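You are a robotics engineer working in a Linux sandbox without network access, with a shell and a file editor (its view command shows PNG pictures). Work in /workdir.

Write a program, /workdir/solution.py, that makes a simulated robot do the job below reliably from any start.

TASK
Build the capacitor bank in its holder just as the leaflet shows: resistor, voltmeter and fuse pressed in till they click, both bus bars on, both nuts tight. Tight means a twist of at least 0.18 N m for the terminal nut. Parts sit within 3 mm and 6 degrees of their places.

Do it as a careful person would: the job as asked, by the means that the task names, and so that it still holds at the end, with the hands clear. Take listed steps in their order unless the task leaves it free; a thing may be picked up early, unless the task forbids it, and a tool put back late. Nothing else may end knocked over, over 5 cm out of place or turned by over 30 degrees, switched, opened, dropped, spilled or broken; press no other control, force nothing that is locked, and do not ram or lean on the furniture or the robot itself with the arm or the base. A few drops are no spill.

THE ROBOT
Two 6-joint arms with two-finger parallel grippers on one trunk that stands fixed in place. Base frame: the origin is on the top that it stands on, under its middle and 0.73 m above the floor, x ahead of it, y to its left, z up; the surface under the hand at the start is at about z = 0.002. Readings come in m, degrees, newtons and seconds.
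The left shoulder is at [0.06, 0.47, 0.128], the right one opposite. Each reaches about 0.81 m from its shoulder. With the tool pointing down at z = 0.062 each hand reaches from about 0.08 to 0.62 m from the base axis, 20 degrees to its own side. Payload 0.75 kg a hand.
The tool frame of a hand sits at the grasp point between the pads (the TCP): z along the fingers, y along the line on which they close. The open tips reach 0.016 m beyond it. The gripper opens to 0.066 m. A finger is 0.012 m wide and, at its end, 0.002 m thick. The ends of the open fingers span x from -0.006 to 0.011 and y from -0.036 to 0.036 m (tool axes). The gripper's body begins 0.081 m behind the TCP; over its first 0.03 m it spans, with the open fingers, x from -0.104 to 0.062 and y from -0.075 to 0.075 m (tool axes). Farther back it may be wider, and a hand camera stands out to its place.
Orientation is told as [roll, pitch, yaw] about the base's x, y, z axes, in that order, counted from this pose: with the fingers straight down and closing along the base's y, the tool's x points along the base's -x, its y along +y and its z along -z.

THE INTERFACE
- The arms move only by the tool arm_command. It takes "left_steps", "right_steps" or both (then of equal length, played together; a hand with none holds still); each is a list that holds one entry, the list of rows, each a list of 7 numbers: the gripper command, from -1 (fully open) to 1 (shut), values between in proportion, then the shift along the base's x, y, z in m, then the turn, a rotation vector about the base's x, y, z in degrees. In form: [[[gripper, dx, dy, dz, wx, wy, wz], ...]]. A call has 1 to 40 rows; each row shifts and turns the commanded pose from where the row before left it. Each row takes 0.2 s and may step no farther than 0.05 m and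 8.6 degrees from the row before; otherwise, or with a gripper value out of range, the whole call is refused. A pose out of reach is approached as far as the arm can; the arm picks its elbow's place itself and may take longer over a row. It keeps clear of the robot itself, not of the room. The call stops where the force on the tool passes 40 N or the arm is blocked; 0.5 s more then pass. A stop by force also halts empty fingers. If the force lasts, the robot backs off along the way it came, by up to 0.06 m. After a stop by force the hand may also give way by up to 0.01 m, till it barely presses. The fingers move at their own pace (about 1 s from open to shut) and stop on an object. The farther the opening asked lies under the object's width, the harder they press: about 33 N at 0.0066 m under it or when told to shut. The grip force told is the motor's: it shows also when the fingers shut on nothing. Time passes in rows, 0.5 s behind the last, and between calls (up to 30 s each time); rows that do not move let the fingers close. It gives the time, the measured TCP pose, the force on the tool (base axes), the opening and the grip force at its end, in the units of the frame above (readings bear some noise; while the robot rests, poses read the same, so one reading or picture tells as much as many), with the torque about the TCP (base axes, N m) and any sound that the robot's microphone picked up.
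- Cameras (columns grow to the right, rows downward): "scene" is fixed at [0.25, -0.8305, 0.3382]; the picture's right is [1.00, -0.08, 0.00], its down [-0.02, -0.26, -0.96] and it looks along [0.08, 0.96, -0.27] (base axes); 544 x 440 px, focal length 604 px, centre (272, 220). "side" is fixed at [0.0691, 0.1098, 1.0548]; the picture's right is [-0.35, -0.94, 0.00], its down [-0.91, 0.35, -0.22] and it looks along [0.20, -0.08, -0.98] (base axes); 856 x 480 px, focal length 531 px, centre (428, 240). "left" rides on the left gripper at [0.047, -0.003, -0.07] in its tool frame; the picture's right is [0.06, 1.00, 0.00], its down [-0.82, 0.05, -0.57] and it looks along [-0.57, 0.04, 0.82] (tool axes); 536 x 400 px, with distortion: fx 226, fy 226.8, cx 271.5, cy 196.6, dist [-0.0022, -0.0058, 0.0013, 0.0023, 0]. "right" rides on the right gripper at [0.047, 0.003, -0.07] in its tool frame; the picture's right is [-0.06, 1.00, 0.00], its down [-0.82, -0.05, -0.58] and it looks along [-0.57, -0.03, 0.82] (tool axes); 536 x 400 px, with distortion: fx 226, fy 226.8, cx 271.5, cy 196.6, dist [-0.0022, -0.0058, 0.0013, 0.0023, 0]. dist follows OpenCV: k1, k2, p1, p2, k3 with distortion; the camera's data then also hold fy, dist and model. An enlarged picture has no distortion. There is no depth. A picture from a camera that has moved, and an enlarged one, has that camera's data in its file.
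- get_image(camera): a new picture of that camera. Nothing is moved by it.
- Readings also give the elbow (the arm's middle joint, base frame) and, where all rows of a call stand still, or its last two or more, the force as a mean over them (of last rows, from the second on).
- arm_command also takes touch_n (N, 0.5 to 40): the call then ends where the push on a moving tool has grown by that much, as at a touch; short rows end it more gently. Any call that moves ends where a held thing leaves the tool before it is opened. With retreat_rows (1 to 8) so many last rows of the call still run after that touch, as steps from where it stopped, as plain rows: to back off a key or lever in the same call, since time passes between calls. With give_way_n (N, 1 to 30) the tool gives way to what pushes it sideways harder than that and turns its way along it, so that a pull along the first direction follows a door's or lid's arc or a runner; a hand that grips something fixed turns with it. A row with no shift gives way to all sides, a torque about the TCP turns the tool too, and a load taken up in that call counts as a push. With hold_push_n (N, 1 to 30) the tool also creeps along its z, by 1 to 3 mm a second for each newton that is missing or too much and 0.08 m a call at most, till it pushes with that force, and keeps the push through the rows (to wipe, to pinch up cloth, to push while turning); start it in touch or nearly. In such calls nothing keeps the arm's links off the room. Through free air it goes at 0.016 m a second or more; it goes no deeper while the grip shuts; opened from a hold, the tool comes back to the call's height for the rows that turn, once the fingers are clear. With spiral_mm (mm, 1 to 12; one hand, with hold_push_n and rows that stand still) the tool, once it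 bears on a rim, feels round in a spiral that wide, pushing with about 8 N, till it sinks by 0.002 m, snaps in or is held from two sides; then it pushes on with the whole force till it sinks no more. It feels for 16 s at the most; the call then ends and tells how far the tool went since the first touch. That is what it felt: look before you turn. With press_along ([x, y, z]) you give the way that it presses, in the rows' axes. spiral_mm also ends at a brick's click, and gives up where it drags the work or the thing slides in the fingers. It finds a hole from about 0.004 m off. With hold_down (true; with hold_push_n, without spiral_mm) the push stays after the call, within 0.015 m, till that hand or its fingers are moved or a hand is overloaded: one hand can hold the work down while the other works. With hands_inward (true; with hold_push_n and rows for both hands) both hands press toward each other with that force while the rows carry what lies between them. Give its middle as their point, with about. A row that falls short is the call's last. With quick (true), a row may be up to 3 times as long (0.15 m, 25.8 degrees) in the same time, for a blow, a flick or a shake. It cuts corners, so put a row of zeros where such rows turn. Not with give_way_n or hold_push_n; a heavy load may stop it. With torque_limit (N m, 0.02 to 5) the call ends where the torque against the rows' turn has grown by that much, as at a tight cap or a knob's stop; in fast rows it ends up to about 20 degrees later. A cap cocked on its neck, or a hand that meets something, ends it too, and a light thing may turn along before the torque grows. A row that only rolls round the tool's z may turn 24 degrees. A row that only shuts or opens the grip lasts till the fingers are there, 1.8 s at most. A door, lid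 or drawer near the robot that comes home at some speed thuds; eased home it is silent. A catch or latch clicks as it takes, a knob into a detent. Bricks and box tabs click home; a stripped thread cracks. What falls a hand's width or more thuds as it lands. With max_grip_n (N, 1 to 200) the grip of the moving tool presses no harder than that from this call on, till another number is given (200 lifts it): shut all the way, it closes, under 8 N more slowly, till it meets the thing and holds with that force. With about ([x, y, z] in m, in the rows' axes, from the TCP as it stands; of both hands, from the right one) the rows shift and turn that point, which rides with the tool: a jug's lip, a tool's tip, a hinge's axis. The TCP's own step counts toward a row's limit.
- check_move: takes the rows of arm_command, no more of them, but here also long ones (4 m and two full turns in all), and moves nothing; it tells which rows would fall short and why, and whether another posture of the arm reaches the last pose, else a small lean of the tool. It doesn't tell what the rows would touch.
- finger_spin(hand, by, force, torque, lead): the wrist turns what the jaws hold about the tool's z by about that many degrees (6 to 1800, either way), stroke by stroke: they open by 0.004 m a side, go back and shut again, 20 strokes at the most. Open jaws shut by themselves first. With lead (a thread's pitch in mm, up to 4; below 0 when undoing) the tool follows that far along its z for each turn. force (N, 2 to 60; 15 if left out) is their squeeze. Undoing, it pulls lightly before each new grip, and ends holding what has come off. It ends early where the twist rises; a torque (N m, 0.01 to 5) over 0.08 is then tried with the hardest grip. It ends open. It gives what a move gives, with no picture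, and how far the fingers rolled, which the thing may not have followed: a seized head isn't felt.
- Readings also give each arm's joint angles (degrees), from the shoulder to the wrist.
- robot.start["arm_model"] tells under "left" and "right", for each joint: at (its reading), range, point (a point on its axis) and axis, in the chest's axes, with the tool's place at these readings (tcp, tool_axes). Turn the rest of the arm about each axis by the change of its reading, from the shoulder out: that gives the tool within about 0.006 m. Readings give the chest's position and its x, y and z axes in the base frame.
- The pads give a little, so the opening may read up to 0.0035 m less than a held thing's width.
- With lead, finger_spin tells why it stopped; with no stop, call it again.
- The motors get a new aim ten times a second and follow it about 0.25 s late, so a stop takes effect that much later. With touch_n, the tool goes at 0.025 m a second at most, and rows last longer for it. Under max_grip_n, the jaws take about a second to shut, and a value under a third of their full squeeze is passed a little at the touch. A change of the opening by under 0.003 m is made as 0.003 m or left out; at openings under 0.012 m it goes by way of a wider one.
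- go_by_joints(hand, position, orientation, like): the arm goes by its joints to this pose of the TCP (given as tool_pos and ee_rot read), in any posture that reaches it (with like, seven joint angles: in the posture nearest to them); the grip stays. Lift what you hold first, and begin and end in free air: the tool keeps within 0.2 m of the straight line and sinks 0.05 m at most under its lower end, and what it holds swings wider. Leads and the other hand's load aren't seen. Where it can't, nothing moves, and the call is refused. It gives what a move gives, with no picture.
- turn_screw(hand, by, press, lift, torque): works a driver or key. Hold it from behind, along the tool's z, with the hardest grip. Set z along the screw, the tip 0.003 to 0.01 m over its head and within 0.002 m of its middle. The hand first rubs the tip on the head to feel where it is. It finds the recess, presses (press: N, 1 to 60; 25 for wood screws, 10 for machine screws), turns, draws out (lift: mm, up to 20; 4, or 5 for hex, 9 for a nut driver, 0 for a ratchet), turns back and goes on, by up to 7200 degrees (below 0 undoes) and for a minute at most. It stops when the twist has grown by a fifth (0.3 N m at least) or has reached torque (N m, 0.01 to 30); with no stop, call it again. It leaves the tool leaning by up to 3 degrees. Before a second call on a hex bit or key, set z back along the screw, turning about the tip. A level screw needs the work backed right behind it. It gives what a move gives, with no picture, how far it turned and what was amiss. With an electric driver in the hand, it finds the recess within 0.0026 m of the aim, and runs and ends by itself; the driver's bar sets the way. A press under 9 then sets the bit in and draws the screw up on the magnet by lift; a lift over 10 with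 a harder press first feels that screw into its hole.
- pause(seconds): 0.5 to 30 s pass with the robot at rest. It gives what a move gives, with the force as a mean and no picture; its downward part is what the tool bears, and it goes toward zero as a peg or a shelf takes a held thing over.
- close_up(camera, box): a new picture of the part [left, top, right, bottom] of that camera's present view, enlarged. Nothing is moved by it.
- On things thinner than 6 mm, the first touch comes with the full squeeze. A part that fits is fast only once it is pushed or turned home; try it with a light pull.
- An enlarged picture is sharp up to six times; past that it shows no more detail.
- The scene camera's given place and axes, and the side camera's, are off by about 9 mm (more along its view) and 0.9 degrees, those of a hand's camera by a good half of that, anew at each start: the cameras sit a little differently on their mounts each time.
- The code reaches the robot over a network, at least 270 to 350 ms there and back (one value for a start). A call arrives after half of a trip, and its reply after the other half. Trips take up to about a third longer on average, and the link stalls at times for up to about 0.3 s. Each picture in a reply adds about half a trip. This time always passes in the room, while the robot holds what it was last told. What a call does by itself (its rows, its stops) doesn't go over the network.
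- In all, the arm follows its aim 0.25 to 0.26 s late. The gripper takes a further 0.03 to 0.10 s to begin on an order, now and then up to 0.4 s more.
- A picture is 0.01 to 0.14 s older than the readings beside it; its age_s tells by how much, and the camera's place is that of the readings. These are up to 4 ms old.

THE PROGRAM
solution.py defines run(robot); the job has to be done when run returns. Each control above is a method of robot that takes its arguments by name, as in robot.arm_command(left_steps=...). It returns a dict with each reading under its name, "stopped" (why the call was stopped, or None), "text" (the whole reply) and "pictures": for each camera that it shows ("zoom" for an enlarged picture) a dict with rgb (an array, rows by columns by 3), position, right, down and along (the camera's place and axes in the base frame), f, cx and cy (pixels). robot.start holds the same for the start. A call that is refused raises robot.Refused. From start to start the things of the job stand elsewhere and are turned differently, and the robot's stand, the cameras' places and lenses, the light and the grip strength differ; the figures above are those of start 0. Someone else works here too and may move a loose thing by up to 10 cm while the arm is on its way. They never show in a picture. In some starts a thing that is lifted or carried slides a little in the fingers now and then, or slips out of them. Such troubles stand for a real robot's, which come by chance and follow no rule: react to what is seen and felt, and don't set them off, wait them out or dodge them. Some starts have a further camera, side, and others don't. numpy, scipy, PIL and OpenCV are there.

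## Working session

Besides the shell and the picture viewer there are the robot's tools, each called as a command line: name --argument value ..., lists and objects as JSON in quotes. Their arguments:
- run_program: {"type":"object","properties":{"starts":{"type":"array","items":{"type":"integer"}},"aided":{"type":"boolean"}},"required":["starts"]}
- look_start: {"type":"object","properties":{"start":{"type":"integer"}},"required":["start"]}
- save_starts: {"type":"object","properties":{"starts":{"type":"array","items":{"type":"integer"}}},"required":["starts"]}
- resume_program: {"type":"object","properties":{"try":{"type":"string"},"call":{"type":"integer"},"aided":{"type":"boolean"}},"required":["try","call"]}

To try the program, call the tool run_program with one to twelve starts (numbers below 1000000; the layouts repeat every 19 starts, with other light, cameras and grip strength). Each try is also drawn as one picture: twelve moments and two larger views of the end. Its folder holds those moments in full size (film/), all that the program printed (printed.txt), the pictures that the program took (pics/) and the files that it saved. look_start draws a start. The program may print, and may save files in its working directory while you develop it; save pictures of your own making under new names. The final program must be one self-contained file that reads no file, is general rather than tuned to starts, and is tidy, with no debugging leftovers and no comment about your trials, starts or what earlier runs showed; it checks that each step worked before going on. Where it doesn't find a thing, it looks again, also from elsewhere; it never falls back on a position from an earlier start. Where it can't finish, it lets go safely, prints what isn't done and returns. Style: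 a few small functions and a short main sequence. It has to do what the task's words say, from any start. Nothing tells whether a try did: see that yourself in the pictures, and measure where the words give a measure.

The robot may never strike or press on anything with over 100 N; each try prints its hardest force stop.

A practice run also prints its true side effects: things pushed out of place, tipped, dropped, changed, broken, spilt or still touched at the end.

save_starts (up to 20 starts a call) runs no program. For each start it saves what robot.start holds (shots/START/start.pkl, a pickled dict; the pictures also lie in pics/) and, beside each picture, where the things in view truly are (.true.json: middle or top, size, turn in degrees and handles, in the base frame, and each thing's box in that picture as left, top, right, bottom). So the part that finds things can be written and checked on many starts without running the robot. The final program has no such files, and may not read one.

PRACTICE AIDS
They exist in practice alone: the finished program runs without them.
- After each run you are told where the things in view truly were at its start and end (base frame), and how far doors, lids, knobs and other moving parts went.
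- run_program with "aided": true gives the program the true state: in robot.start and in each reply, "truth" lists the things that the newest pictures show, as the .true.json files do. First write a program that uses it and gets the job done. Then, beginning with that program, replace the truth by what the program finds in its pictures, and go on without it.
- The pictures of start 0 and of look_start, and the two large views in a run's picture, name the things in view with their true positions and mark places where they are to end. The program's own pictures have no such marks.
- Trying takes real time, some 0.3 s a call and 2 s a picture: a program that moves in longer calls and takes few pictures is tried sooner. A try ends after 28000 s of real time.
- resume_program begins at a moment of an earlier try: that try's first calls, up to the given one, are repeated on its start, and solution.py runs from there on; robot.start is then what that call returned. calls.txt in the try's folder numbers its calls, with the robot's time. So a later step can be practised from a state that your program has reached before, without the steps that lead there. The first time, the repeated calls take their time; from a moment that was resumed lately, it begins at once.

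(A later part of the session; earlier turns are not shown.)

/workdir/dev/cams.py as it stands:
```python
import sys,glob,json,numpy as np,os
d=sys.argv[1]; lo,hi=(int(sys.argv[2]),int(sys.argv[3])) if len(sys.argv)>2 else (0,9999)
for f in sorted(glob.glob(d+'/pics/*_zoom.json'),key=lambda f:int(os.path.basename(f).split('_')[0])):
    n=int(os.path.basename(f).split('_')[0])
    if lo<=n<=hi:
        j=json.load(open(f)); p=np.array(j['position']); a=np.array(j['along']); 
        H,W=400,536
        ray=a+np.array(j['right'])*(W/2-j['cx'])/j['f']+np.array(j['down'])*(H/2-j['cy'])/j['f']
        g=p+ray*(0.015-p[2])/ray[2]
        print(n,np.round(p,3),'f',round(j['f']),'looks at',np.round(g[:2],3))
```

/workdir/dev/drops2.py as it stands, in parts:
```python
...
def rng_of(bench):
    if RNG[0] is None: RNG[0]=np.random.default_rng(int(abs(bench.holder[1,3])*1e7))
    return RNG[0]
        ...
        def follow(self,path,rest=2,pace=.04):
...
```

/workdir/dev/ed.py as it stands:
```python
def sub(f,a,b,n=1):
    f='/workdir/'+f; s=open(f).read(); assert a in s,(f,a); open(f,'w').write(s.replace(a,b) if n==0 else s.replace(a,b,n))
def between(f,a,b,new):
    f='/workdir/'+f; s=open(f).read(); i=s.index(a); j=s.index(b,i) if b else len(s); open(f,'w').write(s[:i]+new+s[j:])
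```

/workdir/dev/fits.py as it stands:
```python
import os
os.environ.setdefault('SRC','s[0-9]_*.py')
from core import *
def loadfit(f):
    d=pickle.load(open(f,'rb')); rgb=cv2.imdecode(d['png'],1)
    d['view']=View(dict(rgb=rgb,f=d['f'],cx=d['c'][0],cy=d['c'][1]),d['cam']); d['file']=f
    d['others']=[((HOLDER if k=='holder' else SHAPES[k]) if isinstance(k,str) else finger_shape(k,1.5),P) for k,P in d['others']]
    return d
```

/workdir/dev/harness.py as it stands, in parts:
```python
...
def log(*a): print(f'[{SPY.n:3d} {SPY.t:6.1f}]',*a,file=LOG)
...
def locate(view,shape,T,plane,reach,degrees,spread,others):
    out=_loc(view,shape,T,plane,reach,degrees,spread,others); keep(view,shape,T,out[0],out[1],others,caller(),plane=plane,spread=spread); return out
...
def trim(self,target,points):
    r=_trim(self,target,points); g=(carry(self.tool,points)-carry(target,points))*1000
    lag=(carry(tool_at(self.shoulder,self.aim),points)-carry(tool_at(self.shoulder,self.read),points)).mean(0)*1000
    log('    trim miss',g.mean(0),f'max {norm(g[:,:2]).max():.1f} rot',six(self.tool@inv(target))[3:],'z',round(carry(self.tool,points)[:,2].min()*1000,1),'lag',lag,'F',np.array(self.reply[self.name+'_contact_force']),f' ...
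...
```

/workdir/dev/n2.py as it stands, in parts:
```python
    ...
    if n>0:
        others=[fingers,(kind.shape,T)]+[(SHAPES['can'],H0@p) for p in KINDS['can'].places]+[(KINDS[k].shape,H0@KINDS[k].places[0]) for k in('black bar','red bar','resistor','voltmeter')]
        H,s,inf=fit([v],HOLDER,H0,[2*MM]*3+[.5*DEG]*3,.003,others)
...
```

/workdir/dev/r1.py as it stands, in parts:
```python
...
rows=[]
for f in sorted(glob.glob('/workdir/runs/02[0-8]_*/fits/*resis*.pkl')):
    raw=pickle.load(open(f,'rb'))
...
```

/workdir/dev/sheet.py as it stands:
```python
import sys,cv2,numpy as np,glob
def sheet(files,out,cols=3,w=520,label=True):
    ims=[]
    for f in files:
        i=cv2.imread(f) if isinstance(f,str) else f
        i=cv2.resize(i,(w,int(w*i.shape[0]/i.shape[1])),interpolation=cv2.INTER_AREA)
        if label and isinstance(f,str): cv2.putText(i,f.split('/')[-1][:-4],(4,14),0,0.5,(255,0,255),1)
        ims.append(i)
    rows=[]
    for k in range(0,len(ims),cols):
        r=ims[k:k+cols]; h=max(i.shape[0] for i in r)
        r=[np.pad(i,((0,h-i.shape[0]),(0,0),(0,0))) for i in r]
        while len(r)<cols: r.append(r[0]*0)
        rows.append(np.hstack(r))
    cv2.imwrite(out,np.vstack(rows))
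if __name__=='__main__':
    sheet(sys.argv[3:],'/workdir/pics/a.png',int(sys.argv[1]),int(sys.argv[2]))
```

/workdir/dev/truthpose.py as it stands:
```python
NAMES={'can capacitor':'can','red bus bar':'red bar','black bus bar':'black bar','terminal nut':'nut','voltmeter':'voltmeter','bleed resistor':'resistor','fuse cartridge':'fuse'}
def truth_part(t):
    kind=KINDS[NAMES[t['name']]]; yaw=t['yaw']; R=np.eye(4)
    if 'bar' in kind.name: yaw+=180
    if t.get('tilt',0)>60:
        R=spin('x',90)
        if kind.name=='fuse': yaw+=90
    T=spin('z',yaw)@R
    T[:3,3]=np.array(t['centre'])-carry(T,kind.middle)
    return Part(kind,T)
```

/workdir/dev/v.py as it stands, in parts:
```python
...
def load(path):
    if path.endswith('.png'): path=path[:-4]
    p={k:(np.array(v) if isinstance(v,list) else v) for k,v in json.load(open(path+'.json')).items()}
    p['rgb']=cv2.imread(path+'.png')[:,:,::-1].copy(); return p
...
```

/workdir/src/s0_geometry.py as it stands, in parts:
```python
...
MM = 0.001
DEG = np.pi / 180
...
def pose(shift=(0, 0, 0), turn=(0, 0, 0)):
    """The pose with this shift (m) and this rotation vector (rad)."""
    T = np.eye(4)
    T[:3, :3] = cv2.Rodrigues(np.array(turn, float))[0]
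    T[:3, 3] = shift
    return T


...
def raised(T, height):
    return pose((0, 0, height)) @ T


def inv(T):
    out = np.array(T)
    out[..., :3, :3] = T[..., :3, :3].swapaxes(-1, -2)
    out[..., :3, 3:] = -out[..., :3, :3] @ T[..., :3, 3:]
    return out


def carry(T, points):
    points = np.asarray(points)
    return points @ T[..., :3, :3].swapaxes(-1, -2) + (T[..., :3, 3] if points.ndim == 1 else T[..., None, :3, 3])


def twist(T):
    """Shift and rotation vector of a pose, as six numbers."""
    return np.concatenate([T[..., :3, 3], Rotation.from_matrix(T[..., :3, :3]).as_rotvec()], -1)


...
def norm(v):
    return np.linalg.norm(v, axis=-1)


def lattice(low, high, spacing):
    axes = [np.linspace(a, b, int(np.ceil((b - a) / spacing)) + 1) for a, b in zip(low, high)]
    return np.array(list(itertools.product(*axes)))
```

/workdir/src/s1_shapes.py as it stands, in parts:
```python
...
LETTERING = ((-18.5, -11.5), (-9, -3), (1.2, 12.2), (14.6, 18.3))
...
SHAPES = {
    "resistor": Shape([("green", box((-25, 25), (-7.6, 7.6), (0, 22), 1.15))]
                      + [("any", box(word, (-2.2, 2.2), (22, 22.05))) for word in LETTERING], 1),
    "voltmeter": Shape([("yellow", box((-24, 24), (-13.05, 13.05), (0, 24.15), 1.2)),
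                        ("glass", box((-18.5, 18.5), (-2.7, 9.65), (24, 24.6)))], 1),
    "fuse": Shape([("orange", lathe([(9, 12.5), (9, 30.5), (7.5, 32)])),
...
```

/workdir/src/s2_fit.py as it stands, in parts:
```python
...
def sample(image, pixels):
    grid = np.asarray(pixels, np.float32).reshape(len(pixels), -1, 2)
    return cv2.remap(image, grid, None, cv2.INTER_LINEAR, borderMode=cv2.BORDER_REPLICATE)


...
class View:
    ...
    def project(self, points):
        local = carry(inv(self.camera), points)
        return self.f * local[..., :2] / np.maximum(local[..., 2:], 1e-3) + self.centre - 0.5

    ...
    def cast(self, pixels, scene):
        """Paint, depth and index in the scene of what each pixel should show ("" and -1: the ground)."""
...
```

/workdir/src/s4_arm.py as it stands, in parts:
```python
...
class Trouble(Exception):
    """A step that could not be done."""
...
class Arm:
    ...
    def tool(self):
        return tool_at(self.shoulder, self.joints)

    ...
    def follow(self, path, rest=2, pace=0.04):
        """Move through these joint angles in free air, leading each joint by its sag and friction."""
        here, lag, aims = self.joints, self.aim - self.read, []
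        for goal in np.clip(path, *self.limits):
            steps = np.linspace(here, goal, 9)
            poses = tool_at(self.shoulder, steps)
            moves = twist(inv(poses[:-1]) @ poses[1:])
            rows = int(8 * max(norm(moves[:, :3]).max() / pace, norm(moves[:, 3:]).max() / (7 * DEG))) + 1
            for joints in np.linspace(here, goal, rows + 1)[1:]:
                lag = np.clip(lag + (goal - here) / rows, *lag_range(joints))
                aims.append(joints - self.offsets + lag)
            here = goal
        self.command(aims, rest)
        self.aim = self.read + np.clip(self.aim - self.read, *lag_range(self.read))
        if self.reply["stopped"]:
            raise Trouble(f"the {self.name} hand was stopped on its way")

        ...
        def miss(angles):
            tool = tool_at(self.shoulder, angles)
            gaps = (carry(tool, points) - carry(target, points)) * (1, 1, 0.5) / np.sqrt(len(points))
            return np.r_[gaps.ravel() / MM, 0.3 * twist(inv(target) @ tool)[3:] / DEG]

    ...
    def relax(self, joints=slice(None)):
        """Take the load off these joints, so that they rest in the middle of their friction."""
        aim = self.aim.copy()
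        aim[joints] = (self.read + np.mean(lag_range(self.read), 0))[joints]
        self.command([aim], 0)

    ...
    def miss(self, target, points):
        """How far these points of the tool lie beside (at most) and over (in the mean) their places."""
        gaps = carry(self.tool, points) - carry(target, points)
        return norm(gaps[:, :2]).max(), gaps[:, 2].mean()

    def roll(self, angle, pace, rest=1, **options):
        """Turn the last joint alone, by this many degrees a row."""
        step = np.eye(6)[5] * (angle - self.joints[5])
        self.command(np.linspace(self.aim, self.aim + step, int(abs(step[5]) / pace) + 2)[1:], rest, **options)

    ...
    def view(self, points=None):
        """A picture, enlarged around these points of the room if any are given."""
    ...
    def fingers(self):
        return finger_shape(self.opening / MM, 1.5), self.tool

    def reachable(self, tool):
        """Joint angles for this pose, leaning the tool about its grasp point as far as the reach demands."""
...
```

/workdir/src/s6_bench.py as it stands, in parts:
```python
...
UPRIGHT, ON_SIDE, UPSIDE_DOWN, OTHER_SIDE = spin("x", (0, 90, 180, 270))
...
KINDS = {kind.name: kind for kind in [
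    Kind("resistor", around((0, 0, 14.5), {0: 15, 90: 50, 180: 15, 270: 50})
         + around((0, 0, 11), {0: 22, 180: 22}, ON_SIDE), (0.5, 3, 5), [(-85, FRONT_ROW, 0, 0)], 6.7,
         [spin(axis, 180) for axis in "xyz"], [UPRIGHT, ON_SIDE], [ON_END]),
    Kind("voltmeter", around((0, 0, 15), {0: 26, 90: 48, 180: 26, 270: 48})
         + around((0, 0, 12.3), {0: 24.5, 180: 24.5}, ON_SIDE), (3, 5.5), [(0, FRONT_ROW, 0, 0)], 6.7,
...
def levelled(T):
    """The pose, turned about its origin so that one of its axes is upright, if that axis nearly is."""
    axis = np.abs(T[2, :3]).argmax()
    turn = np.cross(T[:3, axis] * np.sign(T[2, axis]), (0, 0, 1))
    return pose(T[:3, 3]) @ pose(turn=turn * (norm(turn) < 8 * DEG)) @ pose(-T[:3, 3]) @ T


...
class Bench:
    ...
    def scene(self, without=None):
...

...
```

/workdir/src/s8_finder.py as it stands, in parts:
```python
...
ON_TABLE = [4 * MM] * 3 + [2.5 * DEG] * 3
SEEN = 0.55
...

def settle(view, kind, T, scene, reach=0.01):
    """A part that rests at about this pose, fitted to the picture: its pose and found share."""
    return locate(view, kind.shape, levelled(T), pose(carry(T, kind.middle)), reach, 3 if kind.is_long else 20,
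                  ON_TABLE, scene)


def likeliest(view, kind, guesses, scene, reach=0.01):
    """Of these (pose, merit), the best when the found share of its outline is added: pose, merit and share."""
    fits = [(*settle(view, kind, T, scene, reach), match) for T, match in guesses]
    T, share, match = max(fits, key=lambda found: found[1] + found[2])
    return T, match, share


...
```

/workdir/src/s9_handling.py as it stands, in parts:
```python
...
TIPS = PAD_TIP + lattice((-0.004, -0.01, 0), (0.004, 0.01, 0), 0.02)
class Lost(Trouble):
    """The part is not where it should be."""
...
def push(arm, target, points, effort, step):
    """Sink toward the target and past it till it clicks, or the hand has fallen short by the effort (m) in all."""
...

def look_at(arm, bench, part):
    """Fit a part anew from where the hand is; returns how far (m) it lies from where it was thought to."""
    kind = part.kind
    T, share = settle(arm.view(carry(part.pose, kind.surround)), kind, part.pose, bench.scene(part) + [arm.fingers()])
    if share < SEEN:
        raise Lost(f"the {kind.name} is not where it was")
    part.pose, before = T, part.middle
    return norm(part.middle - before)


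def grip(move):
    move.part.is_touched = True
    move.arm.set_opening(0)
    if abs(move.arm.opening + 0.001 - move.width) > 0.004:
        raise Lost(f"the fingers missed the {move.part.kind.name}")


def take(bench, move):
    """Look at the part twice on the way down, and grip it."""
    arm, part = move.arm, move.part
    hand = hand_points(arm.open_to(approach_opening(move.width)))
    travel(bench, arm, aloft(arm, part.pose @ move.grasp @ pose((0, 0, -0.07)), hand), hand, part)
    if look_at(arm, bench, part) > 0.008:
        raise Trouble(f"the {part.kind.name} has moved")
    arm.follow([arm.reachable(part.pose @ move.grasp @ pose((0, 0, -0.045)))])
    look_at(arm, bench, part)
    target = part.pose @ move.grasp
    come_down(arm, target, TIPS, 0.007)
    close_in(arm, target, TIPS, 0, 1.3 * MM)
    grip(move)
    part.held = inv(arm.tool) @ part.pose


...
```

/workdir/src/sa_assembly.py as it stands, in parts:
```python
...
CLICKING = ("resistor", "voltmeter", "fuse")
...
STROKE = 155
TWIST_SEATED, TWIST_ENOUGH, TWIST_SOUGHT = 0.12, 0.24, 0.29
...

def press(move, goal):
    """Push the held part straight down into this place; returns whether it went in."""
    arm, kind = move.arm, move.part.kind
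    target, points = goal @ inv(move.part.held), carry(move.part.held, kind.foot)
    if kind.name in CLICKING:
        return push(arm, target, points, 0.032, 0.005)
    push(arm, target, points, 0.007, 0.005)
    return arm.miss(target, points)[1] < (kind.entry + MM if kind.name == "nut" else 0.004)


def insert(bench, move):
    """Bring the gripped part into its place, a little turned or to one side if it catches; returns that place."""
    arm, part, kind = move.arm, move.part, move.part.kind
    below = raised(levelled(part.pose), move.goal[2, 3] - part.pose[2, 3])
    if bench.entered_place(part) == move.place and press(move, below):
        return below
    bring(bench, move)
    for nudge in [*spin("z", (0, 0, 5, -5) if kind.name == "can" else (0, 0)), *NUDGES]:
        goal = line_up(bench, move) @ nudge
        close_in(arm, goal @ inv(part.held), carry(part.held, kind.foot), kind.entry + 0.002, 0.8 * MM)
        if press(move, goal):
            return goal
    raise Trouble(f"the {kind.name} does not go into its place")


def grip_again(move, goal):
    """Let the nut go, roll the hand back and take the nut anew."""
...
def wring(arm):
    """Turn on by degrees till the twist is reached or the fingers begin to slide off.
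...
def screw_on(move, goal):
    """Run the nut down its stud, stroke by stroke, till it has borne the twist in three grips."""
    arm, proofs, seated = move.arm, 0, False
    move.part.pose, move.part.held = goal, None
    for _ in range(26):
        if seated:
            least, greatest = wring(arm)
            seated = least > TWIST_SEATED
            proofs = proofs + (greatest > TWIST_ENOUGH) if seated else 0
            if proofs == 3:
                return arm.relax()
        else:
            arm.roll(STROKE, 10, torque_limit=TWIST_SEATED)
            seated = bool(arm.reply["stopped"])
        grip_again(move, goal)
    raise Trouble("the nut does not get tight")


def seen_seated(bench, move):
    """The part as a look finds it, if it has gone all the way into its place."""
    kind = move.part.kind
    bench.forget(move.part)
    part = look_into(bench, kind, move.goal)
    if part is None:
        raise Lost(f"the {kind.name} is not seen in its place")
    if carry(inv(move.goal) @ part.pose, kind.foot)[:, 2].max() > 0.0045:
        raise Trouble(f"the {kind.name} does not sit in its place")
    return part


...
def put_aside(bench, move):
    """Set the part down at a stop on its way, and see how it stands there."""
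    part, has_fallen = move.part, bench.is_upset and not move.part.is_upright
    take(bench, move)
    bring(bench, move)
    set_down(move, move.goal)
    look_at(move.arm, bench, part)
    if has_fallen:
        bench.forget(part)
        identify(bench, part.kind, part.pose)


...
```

```bash
cd /workdir; cut -c1-220 runs/031_start207/log.txt; python3 dev/cams.py runs/029_start209 300 640 | awk '{$1=$1};1' | awk '{printf "%s | ", $0; if (NR%2==0) print ""}' | sed 's/looks at//g; s/\[ /[/g'
```

```text
300 [0.259 -0.136 0.132] f 988  [0.243 0.013] | 302 [0.257 -0.121 0.062] f 754  [0.243 -0.024] | 
317 [0.247 -0.085 0.049] f 628  [0.234 0.026] | 319 [0.261 -0.109 0.221] f 647  [0.239 -0.057] | 
334 [0.277 -0.148 0.145] f 754  [0.254 -0.085] | 336 [0.206 -0.087 0.191] f 847  [0.252 -0.086] | 
338 [0.213 -0.091 0.152] f 684  [0.253 -0.088] | 346 [0.21 -0.092 0.124] f 484  [0.263 -0.093] | 
348 [0.279 -0.151 0.21 ] f 482  [0.353 -0.077] | 351 [0.284 -0.148 0.143] f 484  [0.329 -0.105] | 
352 [0.284 -0.148 0.143] f 312  [0.324 -0.12 ] | 369 [0.456 0.224 0.194] f 610  [0.412 0.185] | 
371 [0.458 0.222 0.169] f 530  [0.409 0.185] | 379 [0.458 0.226 0.139] f 381  [0.394 0.175] | 
381 [0.386 0.087 0.231] f 385  [0.347 -0.041] | 384 [0.387 0.085 0.165] f 385  [0.359 -0.002] | 
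385 [0.387 0.085 0.165] f 385  [0.369 0.053] | 404 [0.388 0.075 0.246] f 435  [0.362 0.036] | 
406 [0.333 0.254 0.186] f 593  [0.346 0.171] | 408 [0.333 0.252 0.159] f 520  [0.344 0.172] | 
417 [0.333 0.244 0.136] f 383  [0.353 0.151] | 426 [0.339 0.216 0.342] f 214  [0.344 -0.013] | 
428 [0.316 0.182 0.34 ] f 214  [0.546 0.199] | 430 [0.434 0.231 0.235] f 485  [0.332 0.194] | 
432 [0.334 0.374 0.193] f 686  [0.359 0.359] | 434 [0.331 0.38 0.175] f 643  [0.36 0.354] | 
441 [0.33 0.389 0.153] f 442  [0.37 0.342] | 443 [0.38 -0.039 0.231] f 442  [0.331 0.072] | 
446 [0.382 -0.043 0.169] f 445  [0.349 0.033] | 447 [0.382 -0.043 0.169] f 411  [0.37 -0.016] | 
465 [0.428 0.076 0.244] f 493  [0.358 -0.006] | 468 [0.346 0.193 0.202] f 719  [0.328 0.187] | 
470 [0.345 0.186 0.175] f 611  [0.327 0.189] | 477 [0.348 0.17 0.151] f 432  [0.314 0.203] | 
479 [0.379 -0.077 0.239] f 434  [0.339 -0.026] | 482 [0.381 -0.08 0.167] f 436  [0.35 -0.041] | 
483 [0.381 -0.08 0.167] f 417  [0.37 -0.066] | 500 [0.382 -0.08 0.171] f 434  [0.35 -0.04] | 
501 [0.382 -0.08 0.171] f 430  [0.37 -0.065] | 519 [0.427 0.024 0.241] f 499  [0.361 -0.057] | 
521 [0.258 0.277 0.208] f 632  [0.264 0.253] | 523 [0.256 0.282 0.178] f 540  [0.264 0.249] | 
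531 [0.257 0.29 0.154] f 390  [0.266 0.228] | 533 [0.219 0. 0.232] f 392  [0.288 0.094] | 
547 [0.222 0.009 0.169] f 524  [0.247 0.042] | 550 [0.211 0.032 0.2 ] f 592  [0.231 0.035] | 
552 [0.21 0.034 0.176] f 480  [0.233 0.032] | 560 [0.2 0.036 0.145] f 278  [0.258 0.022] | 
562 [0.369 -0.146 0.234] f 284  [0.348 -0.053] | 565 [0.368 -0.15 0.17 ] f 282  [0.352 -0.084] | 
566 [0.368 -0.15 0.17 ] f 360  [0.373 -0.131] | 582 [0.365 -0.152 0.241] f 472  [0.373 -0.107] | 
585 [0.164 -0.027 0.21 ] f 334  [0.161 -0.019] | 587 [0.171 -0.019 0.151] f 268  [0.158 -0.034] | 
593 [0.162 -0.003 0.123] f 214  [0.168 -0.037] | 595 [0.241 0.108 0.217] f 214  [0.237 0.048] | 
609 [0.236 0.089 0.147] f 263  [0.227 0.075] | 612 [0.249 0.131 0.193] f 358  [0.276 0.09 ] | 
614 [0.252 0.132 0.147] f 310  [0.296 0.092] | 621 [0.249 0.135 0.121] f 253  [0.264 0.088] | 
623 [0.371 -0.025 0.203] f 253  [0.329 0.08 ] | 626 [0.374 -0.026 0.194] f 253  [0.332 0.072] | 
627 [0.374 -0.026 0.194] f 312  [0.346 0.043] | cut: runs/031_start207/log.txt: No such file or directory
```

```bash
cd /workdir; cut -c1-220 runs/032_start207/log.txt;  d=runs/029_start209/pics; python3 dev/sheet.py 3 500 $d/{406,408,417,426,428,430}_zoom.png
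```

```text
[515  951.5] start [378.7 -76.8 105.6] [ 4.  -0.9 89.9] F [3.6 5.  2.9] 0.0264 [([0.382, -0.075, 0.091], -63.0, 0)]
[517  958.9] rolled [379.1 -75.9 104.8] [   0.6    4.6 -106. ] F [ 3.4  3.7 -1. ] 0.0264 [([0.382, -0.075, 0.091], 99.0, 0)]
[519  960.6] relaxed [379.1 -75.9 104.8] [   0.7    4.6 -106. ] F [8.  7.8 3.5] 0.0264 [([0.382, -0.075, 0.091], 99.0, 0)]
[520  962.6]     trim miss [-0.  -0.1 -3.9] max 0.1 rot [0.1 0.1 0. ] z 87.7 lag [ 1.7  2.  16.6] F [ 3.5  4.1 -4.1] short -3.3
[521  962.6] pull [379.1 -76.  104.9] [   0.8    4.8 -106. ] F [ 3.5  4.1 -4.1] 0.0264 [([0.382, -0.075, 0.091], 99.0, 0)]
[522  964.9]     trim miss [ 0.  0. -4.] max 0.0 rot [0. 0. 0.] z 87.7 lag [ 1.6  1.9 20. ] F [ -1.8  -1.9 -12. ] short -3.4
[523  964.9] pull [379.1 -76.  104.9] [   0.8    4.8 -106. ] F [ -1.8  -1.9 -12. ] 0.0264 [([0.382, -0.075, 0.091], 99.0, 0)]
[524  967.0]     trim miss [-0.1 -0.2 -3.6] max 0.2 rot [-0.2  0.5  0. ] z 88.0 lag [ 1.6  1.9 23. ] F [ -5.1  -6.9 -17.4] short -3.0
[525  967.0] pull [379.1 -76.1 105.3] [   0.2    4.9 -106. ] F [ -5.1  -6.9 -17.4] 0.0264 [([0.382, -0.075, 0.091], 99.0, 0)]
[526  969.1]     trim miss [-0.6 -0.6 -2.6] max 0.9 rot [-0.1  0.2  0. ] z 89.4 lag [ 2.   2.4 25. ] F [ -6.1  -6.1 -19.5] short -2.0
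[527  969.1] pull [378.6 -76.7 106.7] [  -0.1    5.  -106. ] F [ -6.1  -6.1 -19.5] 0.0264 [([0.382, -0.075, 0.091], 98.0, 0)]
```

View /workdir/pics/a.png

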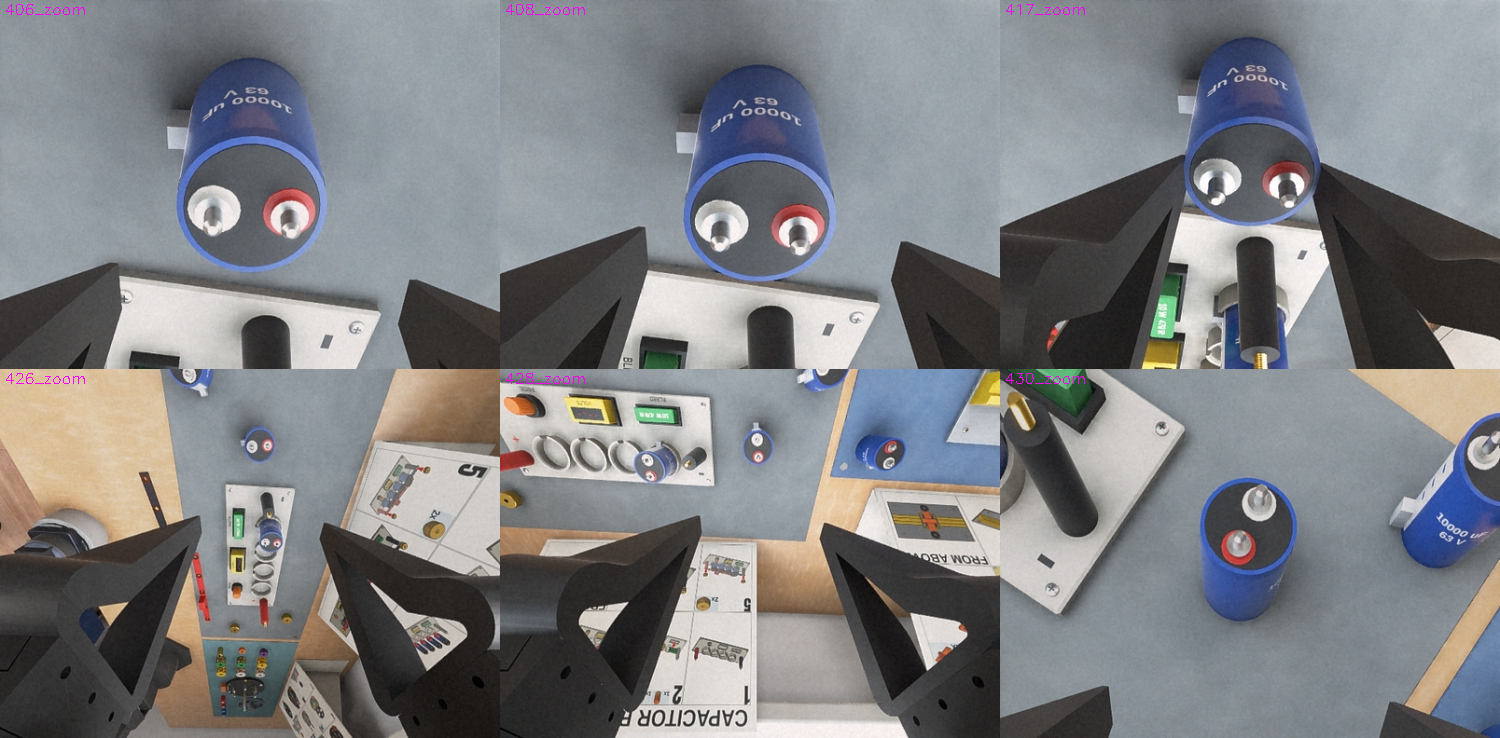

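```bash
cd /workdir; for s in 202 206 208; do echo $s; python3 dev/cams.py runs/029_start$s 135 2000 | awk '{$1=$1};1' | sed 's/\[ /[/g' | grep -B3 -A1 -E "0\.3[0-9]+ ?\] f 214" | cut -c1-70 | awk '{printf "%s | ", $0; if (NR%3==0) print ""}' | sed 's/looks at//g'; echo; done
```

```text
202
178 [0.306 0.163 0.135] f 332  [0.314 0.146] | 192 [0.448 0.016 0.196] f 788  [0.456 0.063] | 195 [0.454 0.016 0.14 ] f 619  [0.452 0.06 ] | 
197 [0.43 0.104 0.321] f 214  [0.546 -0.337] | 199 [0.401 0.077 0.331] f 214  [0.888 -0.042] | 201 [0.371 -0.006 0.192] f 611  [0.492 -0.007] | 
-- | 644 [0.302 0.067 0.192] f 1036  [0.261 0.061] | 646 [0.304 0.068 0.143] f 867  [0.26 0.064] | 
655 [0.304 0.07 0.113] f 648  [0.249 0.066] | 659 [0.268 0.102 0.34 ] f 214  [0.215 -0.139] | 661 [0.235 0.082 0.336] f 214  [0.493 -0.003] | 
663 [0.225 0.135 0.2 ] f 759  [0.268 0.112] | 
206
180 [0.308 0.187 0.131] f 316  [0.303 0.143] | 196 [0.362 -0.04 0.175] f 640  [0.437 -0.006] | 198 [0.373 -0.036 0.121] f 506  [0.435 -0.004] | 
201 [0.42 0.067 0.314] f 214  [0.528 -0.582] | 203 [0.394 0.04 0.321] f 214  [0.853 -0.163] | 206 [0.372 0.002 0.195] f 492  [0.442 -0.063] | 
-- | 774 [0.196 -0.005 0.199] f 1001  [0.233 -0.01 ] | 776 [0.2 -0.006 0.15 ] f 790  [0.238 -0.005] | 
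783 [0.198 -0.004 0.117] f 580  [0.252 0.001] | 787 [0.249 0.038 0.332] f 214  [0.131 -0.275] | 790 [0.215 0.02 0.338] f 214  [0.424 -0.124] | 
792 [0.221 0.029 0.206] f 671  [0.225 -0.007] | 
208
483 [0.245 0.083 0.191] f 314  [0.268 0.016] | 485 [0.258 0.081 0.143] f 274  [0.269 0.019] | 492 [0.249 0.081 0.118] f 227  [0.263 0.016] | 
496 [0.277 0.044 0.334] f 214  [0.224 -0.293] | 498 [0.245 0.018 0.33 ] f 214  [0.517 -0.115] | 500 [0.382 -0.022 0.171] f 214  [0.782 -0.23 ] | 
502 [0.086 0.195 0.337] f 214  [0.312 0.229] | 504 [0.234 0.197 0.336] f 214  [0.461 0.215] | 506 [0.398 0.178 0.34 ] f 214  [0.631 0.193] | 
510 [0.397 -0.18 0.341] f 214  [0.63 -0.178] | 512 [0.235 -0.195 0.337] f 214  [0.463 -0.193] | 514 [0.08 -0.197 0.344] f 214  [0.304 -0.216] | 
517 [0.358 0.046 0.216] f 214  [0.359 0.052] | 
```

```bash
cd /workdir; r=runs/029_start; python3 dev/sheet.py 4 400 ${r}202/pics/{646,655,659,663}_zoom.png ${r}206/pics/{776,783,787,792}_zoom.png ${r}208/pics/{492,496,500,517}_zoom.png
```

```text
(no output)
```

View /workdir/pics/a.png

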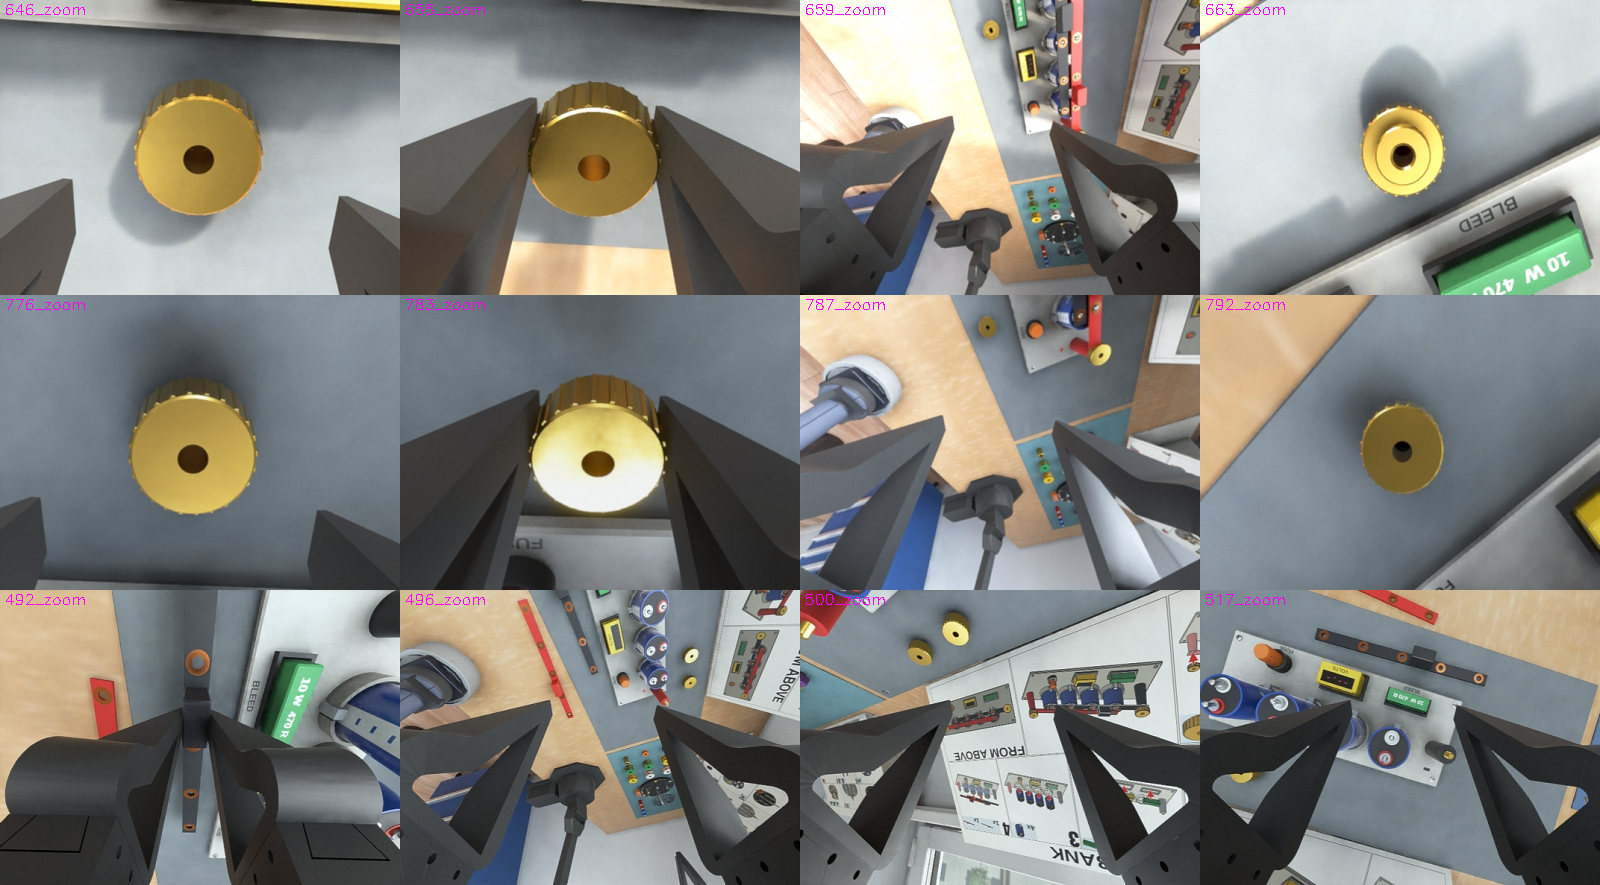

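```bash
cd /workdir/dev; cat > r2.py <<'EOF'
import os; os.environ['SRC']='s*_*.py'
from fits import *
kind=KINDS['resistor']
LABEL=lattice((-20,-5,22),(20,5,22),0.5)
INKED=(np.abs(LABEL[:,1])<2.2)&(np.searchsorted(np.ravel(LETTERING),LABEL[:,0])%2==1)
def lettering(view,T,scene):
    pixels=view.project(carry(T,LABEL*MM)); eye=carry(inv(T),view.camera[:3,3])-LABEL.mean(0)*MM
    if eye[2]<.3*norm(eye) or view.cast(pixels,[(kind.shape,T)]+scene)[2].any(): return np.nan
    g=sample(view.features,pixels)[:,0,0]
    return g[INKED].mean()-g[~INKED].mean()
ink=[];blank=[]
for f in sorted(glob.glob('/workdir/runs/02[0-8]_*/fits/*resis*.pkl')):
    raw=pickle.load(open(f,'rb'))
    if raw.get('who') not in('examine','look_at') or raw.get('share',0)<.6: continue
    if raw['who']=='examine' and os.path.exists(f[:-4]+'x.pkl'): continue
    d=loadfit(f); v=d['view']; T=d['out']
    r=np.array([lettering(v,T@L,d['others']) for L in kind.lookalikes]); n=f[14:].replace('/fits','')
    if np.isfinite(r[0]): ink.append((r[0],r[0]/r[3],n,raw['who']))
    if np.isfinite(r[1]): blank.append((max(r[1],r[2]),n,raw['who']))
print(len(ink),len(blank))
for x in sorted(ink)[:8]+sorted(ink)[-2:]: print('ink %.3f ratio %.2f'%x[:2],*x[2:])
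for x in sorted(ink,key=lambda x:x[1])[:8]: print('RATIO ink %.3f ratio %.2f'%x[:2],*x[2:])
for x in sorted(blank)[-6:]: print('blank %.3f'%x[0],*x[1:])
EOF
OMP_NUM_THREADS=1 python3 r2.py
```

```text
156 16
ink 0.071 ratio 1.50 025_start119/131_resis.pkl look_at
ink 0.087 ratio 1.51 025_start110/105_resis.pkl look_at
ink 0.088 ratio 1.40 027_start130/102_resisxxxx.pkl examine
ink 0.088 ratio 1.41 027_start130/134_resis.pkl look_at
ink 0.088 ratio 1.50 025_start118/108_resis.pkl look_at
ink 0.090 ratio 1.52 025_start119/108_resis.pkl look_at
ink 0.090 ratio 1.52 028_start148/109_resis.pkl look_at
ink 0.090 ratio 1.54 025_start113/126_resis.pkl look_at
ink 0.138 ratio 1.36 025_start112/072_resisx.pkl examine
ink 0.140 ratio 1.38 027_start128/140_resis.pkl look_at
RATIO ink 0.135 ratio 1.30 025_start113/154_resis.pkl look_at
RATIO ink 0.105 ratio 1.33 025_start114/070_resisx.pkl examine
RATIO ink 0.130 ratio 1.33 027_start130/130_resisxxxx.pkl examine
RATIO ink 0.128 ratio 1.33 028_start151/156_resis.pkl look_at
RATIO ink 0.111 ratio 1.34 027_start122/159_resisxxxx.pkl examine
RATIO ink 0.110 ratio 1.34 027_start130/070_resisx.pkl examine
RATIO ink 0.124 ratio 1.34 025_start119/070_resisx.pkl examine
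RATIO ink 0.124 ratio 1.35 025_start111/070_resisx.pkl examine
blank 0.000 025_start115/072_resisx.pkl examine
blank 0.000 025_start119/106_resis.pkl look_at
blank 0.000 025_start113/069_resisx.pkl examine
blank 0.001 028_start142/070_resisx.pkl examine
blank 0.001 027_start123/072_resisx.pkl examine
blank 0.003 027_start120/071_resisx.pkl examine
```

```bash
cd /workdir; cat > /tmp/e2.py <<'EOF'
import sys; sys.path.insert(0,'/workdir/dev')
from ed import *
sub('src/s6_bench.py','for axis in "xyz"], [UPRIGHT, ON_SIDE]','for axis in "yzx"], [UPRIGHT, ON_SIDE]')
between('src/s8_finder.py','def settle(view','def likeliest','''def lettering(view, T, scene):
    """How well the resistor's words show on its top at this pose: below 0 if it is blank, 0 if it is out of sight."""
    top = lattice((-20, -5, 22), (20, 5, 22), 0.5)
    inked = (np.abs(top[:, 1]) < 2.2) & (np.searchsorted(np.ravel(LETTERING), top[:, 0]) % 2 == 1)
    pixels, eye = view.project(carry(T, top * MM)), carry(inv(T), view.camera[:3, 3]) - top.mean(0) * MM
    if eye[2] < 0.3 * norm(eye) or view.cast(pixels, [(SHAPES["resistor"], T)] + scene)[2].any():
        return 0
    paleness = sample(view.features, pixels)[:, 0, 0]
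    return paleness[inked].mean() - paleness[~inked].mean() - 0.03


def settle(view, kind, T, scene, reach=0.01):
    """A part that rests at about this pose, fitted to the picture: its pose and found share."""
    T, share = locate(view, kind.shape, levelled(T), pose(carry(T, kind.middle)), reach, 3 if kind.is_long else 20,
                      ON_TABLE, scene)
    if kind.name == "resistor":
        T = max(T @ kind.lookalikes, key=lambda turned: lettering(view, turned, scene))
    return T, share


''')
between('src/s9_handling.py','def look_at(arm','def grip(move)','''def look_at(bench, move):
    """Fit the part anew from where the hand is; returns whether it lies about as it was thought to."""
    arm, part, kind = move.arm, move.part, move.part.kind
    T, share = settle(arm.view(carry(part.pose, kind.surround)), kind, part.pose, bench.scene(part) + [arm.fingers()])
    change = twist(pose(-kind.middle) @ inv(part.pose) @ T @ pose(kind.middle))
    is_unchanged = norm(change[:3]) < 0.008 and norm(change[3:]) < 45 * DEG
    if share < SEEN or kind.is_long and not is_unchanged:
        raise Lost(f"the {kind.name} is not where it was")
    part.pose = T
    return is_unchanged


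''')
between('src/s9_handling.py','    if look_at(arm, bench, part) > 0.008:','    target = part.pose @ move.grasp\n','''    is_there = look_at(bench, move)
    if is_there:
        arm.follow([arm.reachable(part.pose @ move.grasp @ pose((0, 0, -0.045)))])
    if not (is_there and look_at(bench, move)):
        raise Trouble(f"the {part.kind.name} lies otherwise than it did")
''')
sub('src/sa_assembly.py','look_at(move.arm, bench, part)','look_at(bench, move)')
sub('src/s4_arm.py','''f"the {self.name} hand was stopped on its way")''','''f"the {self.name} hand was stopped on its way ({self.reply['stopped']})")''')
between('src/sa_assembly.py','def press(move, goal)','def insert','''def has_caught(arm):
    """Give the nut its first turn, and try with a light pull whether the thread has taken it."""
    arm.roll(STROKE, 10, torque_limit=TWIST_SEATED)
    arm.relax()
    height = arm.tool[2, 3]
    for _ in range(3):
        arm.trim(raised(arm.tool, 0.004), TIPS)
    return arm.tool[2, 3] - height < 2 * MM


def press(move, goal):
    """Push the held part straight down into this place; returns whether it went in."""
    arm, kind = move.arm, move.part.kind
    target, points = goal @ inv(move.part.held), carry(move.part.held, kind.foot)
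    if kind.name in CLICKING:
        return push(arm, target, points, 0.032, 0.005)
    push(arm, target, points, 0.007, 0.005)
    height = arm.miss(target, points)[1]
    return height < kind.entry and has_caught(arm) if kind.name == "nut" else height < 0.004


''')
between('src/sa_assembly.py','    for _ in range(26):','def seen_seated','''    for _ in range(25):
        grip_again(move, goal)
        if seated:
            least, greatest = wring(arm)
            seated = least > TWIST_SEATED
            proofs = proofs + (greatest > TWIST_ENOUGH) if seated else 0
            if proofs == 3:
                return arm.relax()
        else:
            arm.roll(STROKE, 10, torque_limit=TWIST_SEATED)
            seated = bool(arm.reply["stopped"])
    raise Trouble("the nut does not get tight")


''')
EOF
python3 /tmp/e2.py; grep -n "look_at" src/*.py dev/harness.py dev/t_full.py dev/drops*.py; sed -n '/^def take/,/^def is_holding/p' src/s9_handling.py; cat dev/drops2.py; awk 'length>120{print FILENAME": "FNR": "length}' src/*.py
```

```text
src/s9_handling.py:71:def look_at(bench, move):
src/s9_handling.py:95:    is_there = look_at(bench, move)
src/s9_handling.py:98:    if not (is_there and look_at(bench, move)):
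src/sa_assembly.py:135:    look_at(bench, move)
def take(bench, move):
    """Look at the part twice on the way down, and grip it."""
    arm, part = move.arm, move.part
    hand = hand_points(arm.open_to(approach_opening(move.width)))
    travel(bench, arm, aloft(arm, part.pose @ move.grasp @ pose((0, 0, -0.07)), hand), hand, part)
    is_there = look_at(bench, move)
    if is_there:
        arm.follow([arm.reachable(part.pose @ move.grasp @ pose((0, 0, -0.045)))])
    if not (is_there and look_at(bench, move)):
        raise Trouble(f"the {part.kind.name} lies otherwise than it did")
    target = part.pose @ move.grasp
    come_down(arm, target, TIPS, 0.007)
    close_in(arm, target, TIPS, 0, 1.3 * MM)
    grip(move)
    part.held = inv(arm.tool) @ part.pose


def is_holding(move):

RNG=[None]; COUNT=collections.Counter(); DROP_P=0.45; DROP_MAX=2; DROP_KINDS=['can']; LAST_KIND='can'
def rng_of(bench):
    if RNG[0] is None: RNG[0]=np.random.default_rng(int(abs(bench.holder[1,3])*1e7))
    return RNG[0]
_ct=carry_to
def carry_to(bench,move,goal):
    arm,kind=move.arm,move.part.kind; rng=rng_of(bench)
    if sys._getframe(1).f_code.co_name=='_br' or sys._getframe(1).f_code.co_name=='bring':
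      if kind.name in DROP_KINDS and COUNT[kind.name]<DROP_MAX and rng.random()<DROP_P:
        COUNT[kind.name]+=1; u=rng.uniform(0.3,0.999); _f=Arm.follow
        def follow(self,path,rest=2,pace=.04):
            if self is not arm: return _f(self,path,rest,pace)
            way=[self.joints]+list(path); k=u*(len(way)-1); i=int(k)
            _c=Arm.command
            def command(self,aims,rest,**o):
                poses=tool_at(self.shoulder,np.vstack([self.aim]+list(aims)))
                rows=np.c_[np.ones(len(poses)-1),np.diff(poses[:,:3,3],axis=0),twist(poses[1:]@inv(poses[:-1]))[:,3:]/DEG]
                rows[-2:,0]=1-2*min(self.opening+.012,.066)/.066
                for a in range(0,len(rows),40): r=self.robot.arm_command(**{self.name+'_steps':[rows[a:a+40].tolist()]})
                self.take(r)
            Arm.command=command
            try: _f(self,way[1:i+1]+[way[i]+(k-i)*(way[i+1]-way[i])],0,pace)
            finally: Arm.command=_c
            self.set_opening(min(self.opening+.008,.066)); self.set_opening(0)
            log('INDUCED DROP',kind.name,round(u,2),self.tool[:3,3]*1000); print('induced drop',kind.name); raise Trouble('induced drop')
        Arm.follow=follow
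        try: _ct(bench,move,goal)
        finally: Arm.follow=_f
    _ct(bench,move,goal)
_br=bring
def bring(bench,move):
    arm=move.arm
    if move.part.kind.name=='can' and not COUNT['slide'] and move.part.is_upright and rng_of(bench).random()<.12:
        COUNT['slide']+=1; arm.set_opening(.046); arm.follow([arm.reachable(raised(arm.tool,.019))],pace=.01); arm.set_opening(0); log('INDUCED SLIDE')
    _br(bench,move)
_in=install
def install(bench,kind):
    if list(KINDS).index(kind.name)>list(KINDS).index(LAST_KIND): raise Trouble('the test ends here')
    _in(bench,kind)
```

```bash
cd /workdir; cat > /tmp/e3.py <<'EOF'
import sys; sys.path.insert(0,'/workdir/dev')
from ed import *
between('src/s9_handling.py','    is_there = look_at(bench, move)','    target = part.pose @ move.grasp\n','''    confirm(bench, move)
    arm.follow([arm.reachable(part.pose @ move.grasp @ pose((0, 0, -0.045)))])
    confirm(bench, move)
''')
sub('src/s9_handling.py','def grip(move):','''def confirm(bench, move):
    if not look_at(bench, move):
        raise Trouble(f"the {move.part.kind.name} does not lie as it was thought to")


def grip(move):''')
sub('dev/drops2.py',"DROP_P=0.45; DROP_MAX=2; DROP_KINDS=['can']; LAST_KIND='can'","DROP_P=0.33; DROP_MAX=1; DROP_KINDS=[k for k in KINDS if k!='can']; LAST_KIND='nut'")
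sub('dev/drops2.py',"u=rng.uniform(0.3,0.999)","u=rng.uniform(0.1,0.999)")
sub('dev/drops2.py',"rng_of(bench).random()<.12","rng_of(bench).random()<0")
EOF
python3 /tmp/e3.py; cat >> dev/t_full.py <<'EOF'
_hcg=has_caught
def has_caught(arm):
    r=_hcg(arm); log('CAUGHT',r); return r
_let=lettering
def lettering(*a):
    r=_let(*a)
    if r: log('  lettering %.3f'%r)
    return r
EOF
python3 dev/build.py truthpose.py harness.py t_full.py drops2.py; python3 -c "
import os; os.chdir('/tmp'); exec(open('/workdir/solution.py').read())"; cp -r src bak/src_2030
```

```text
1851 lines
```

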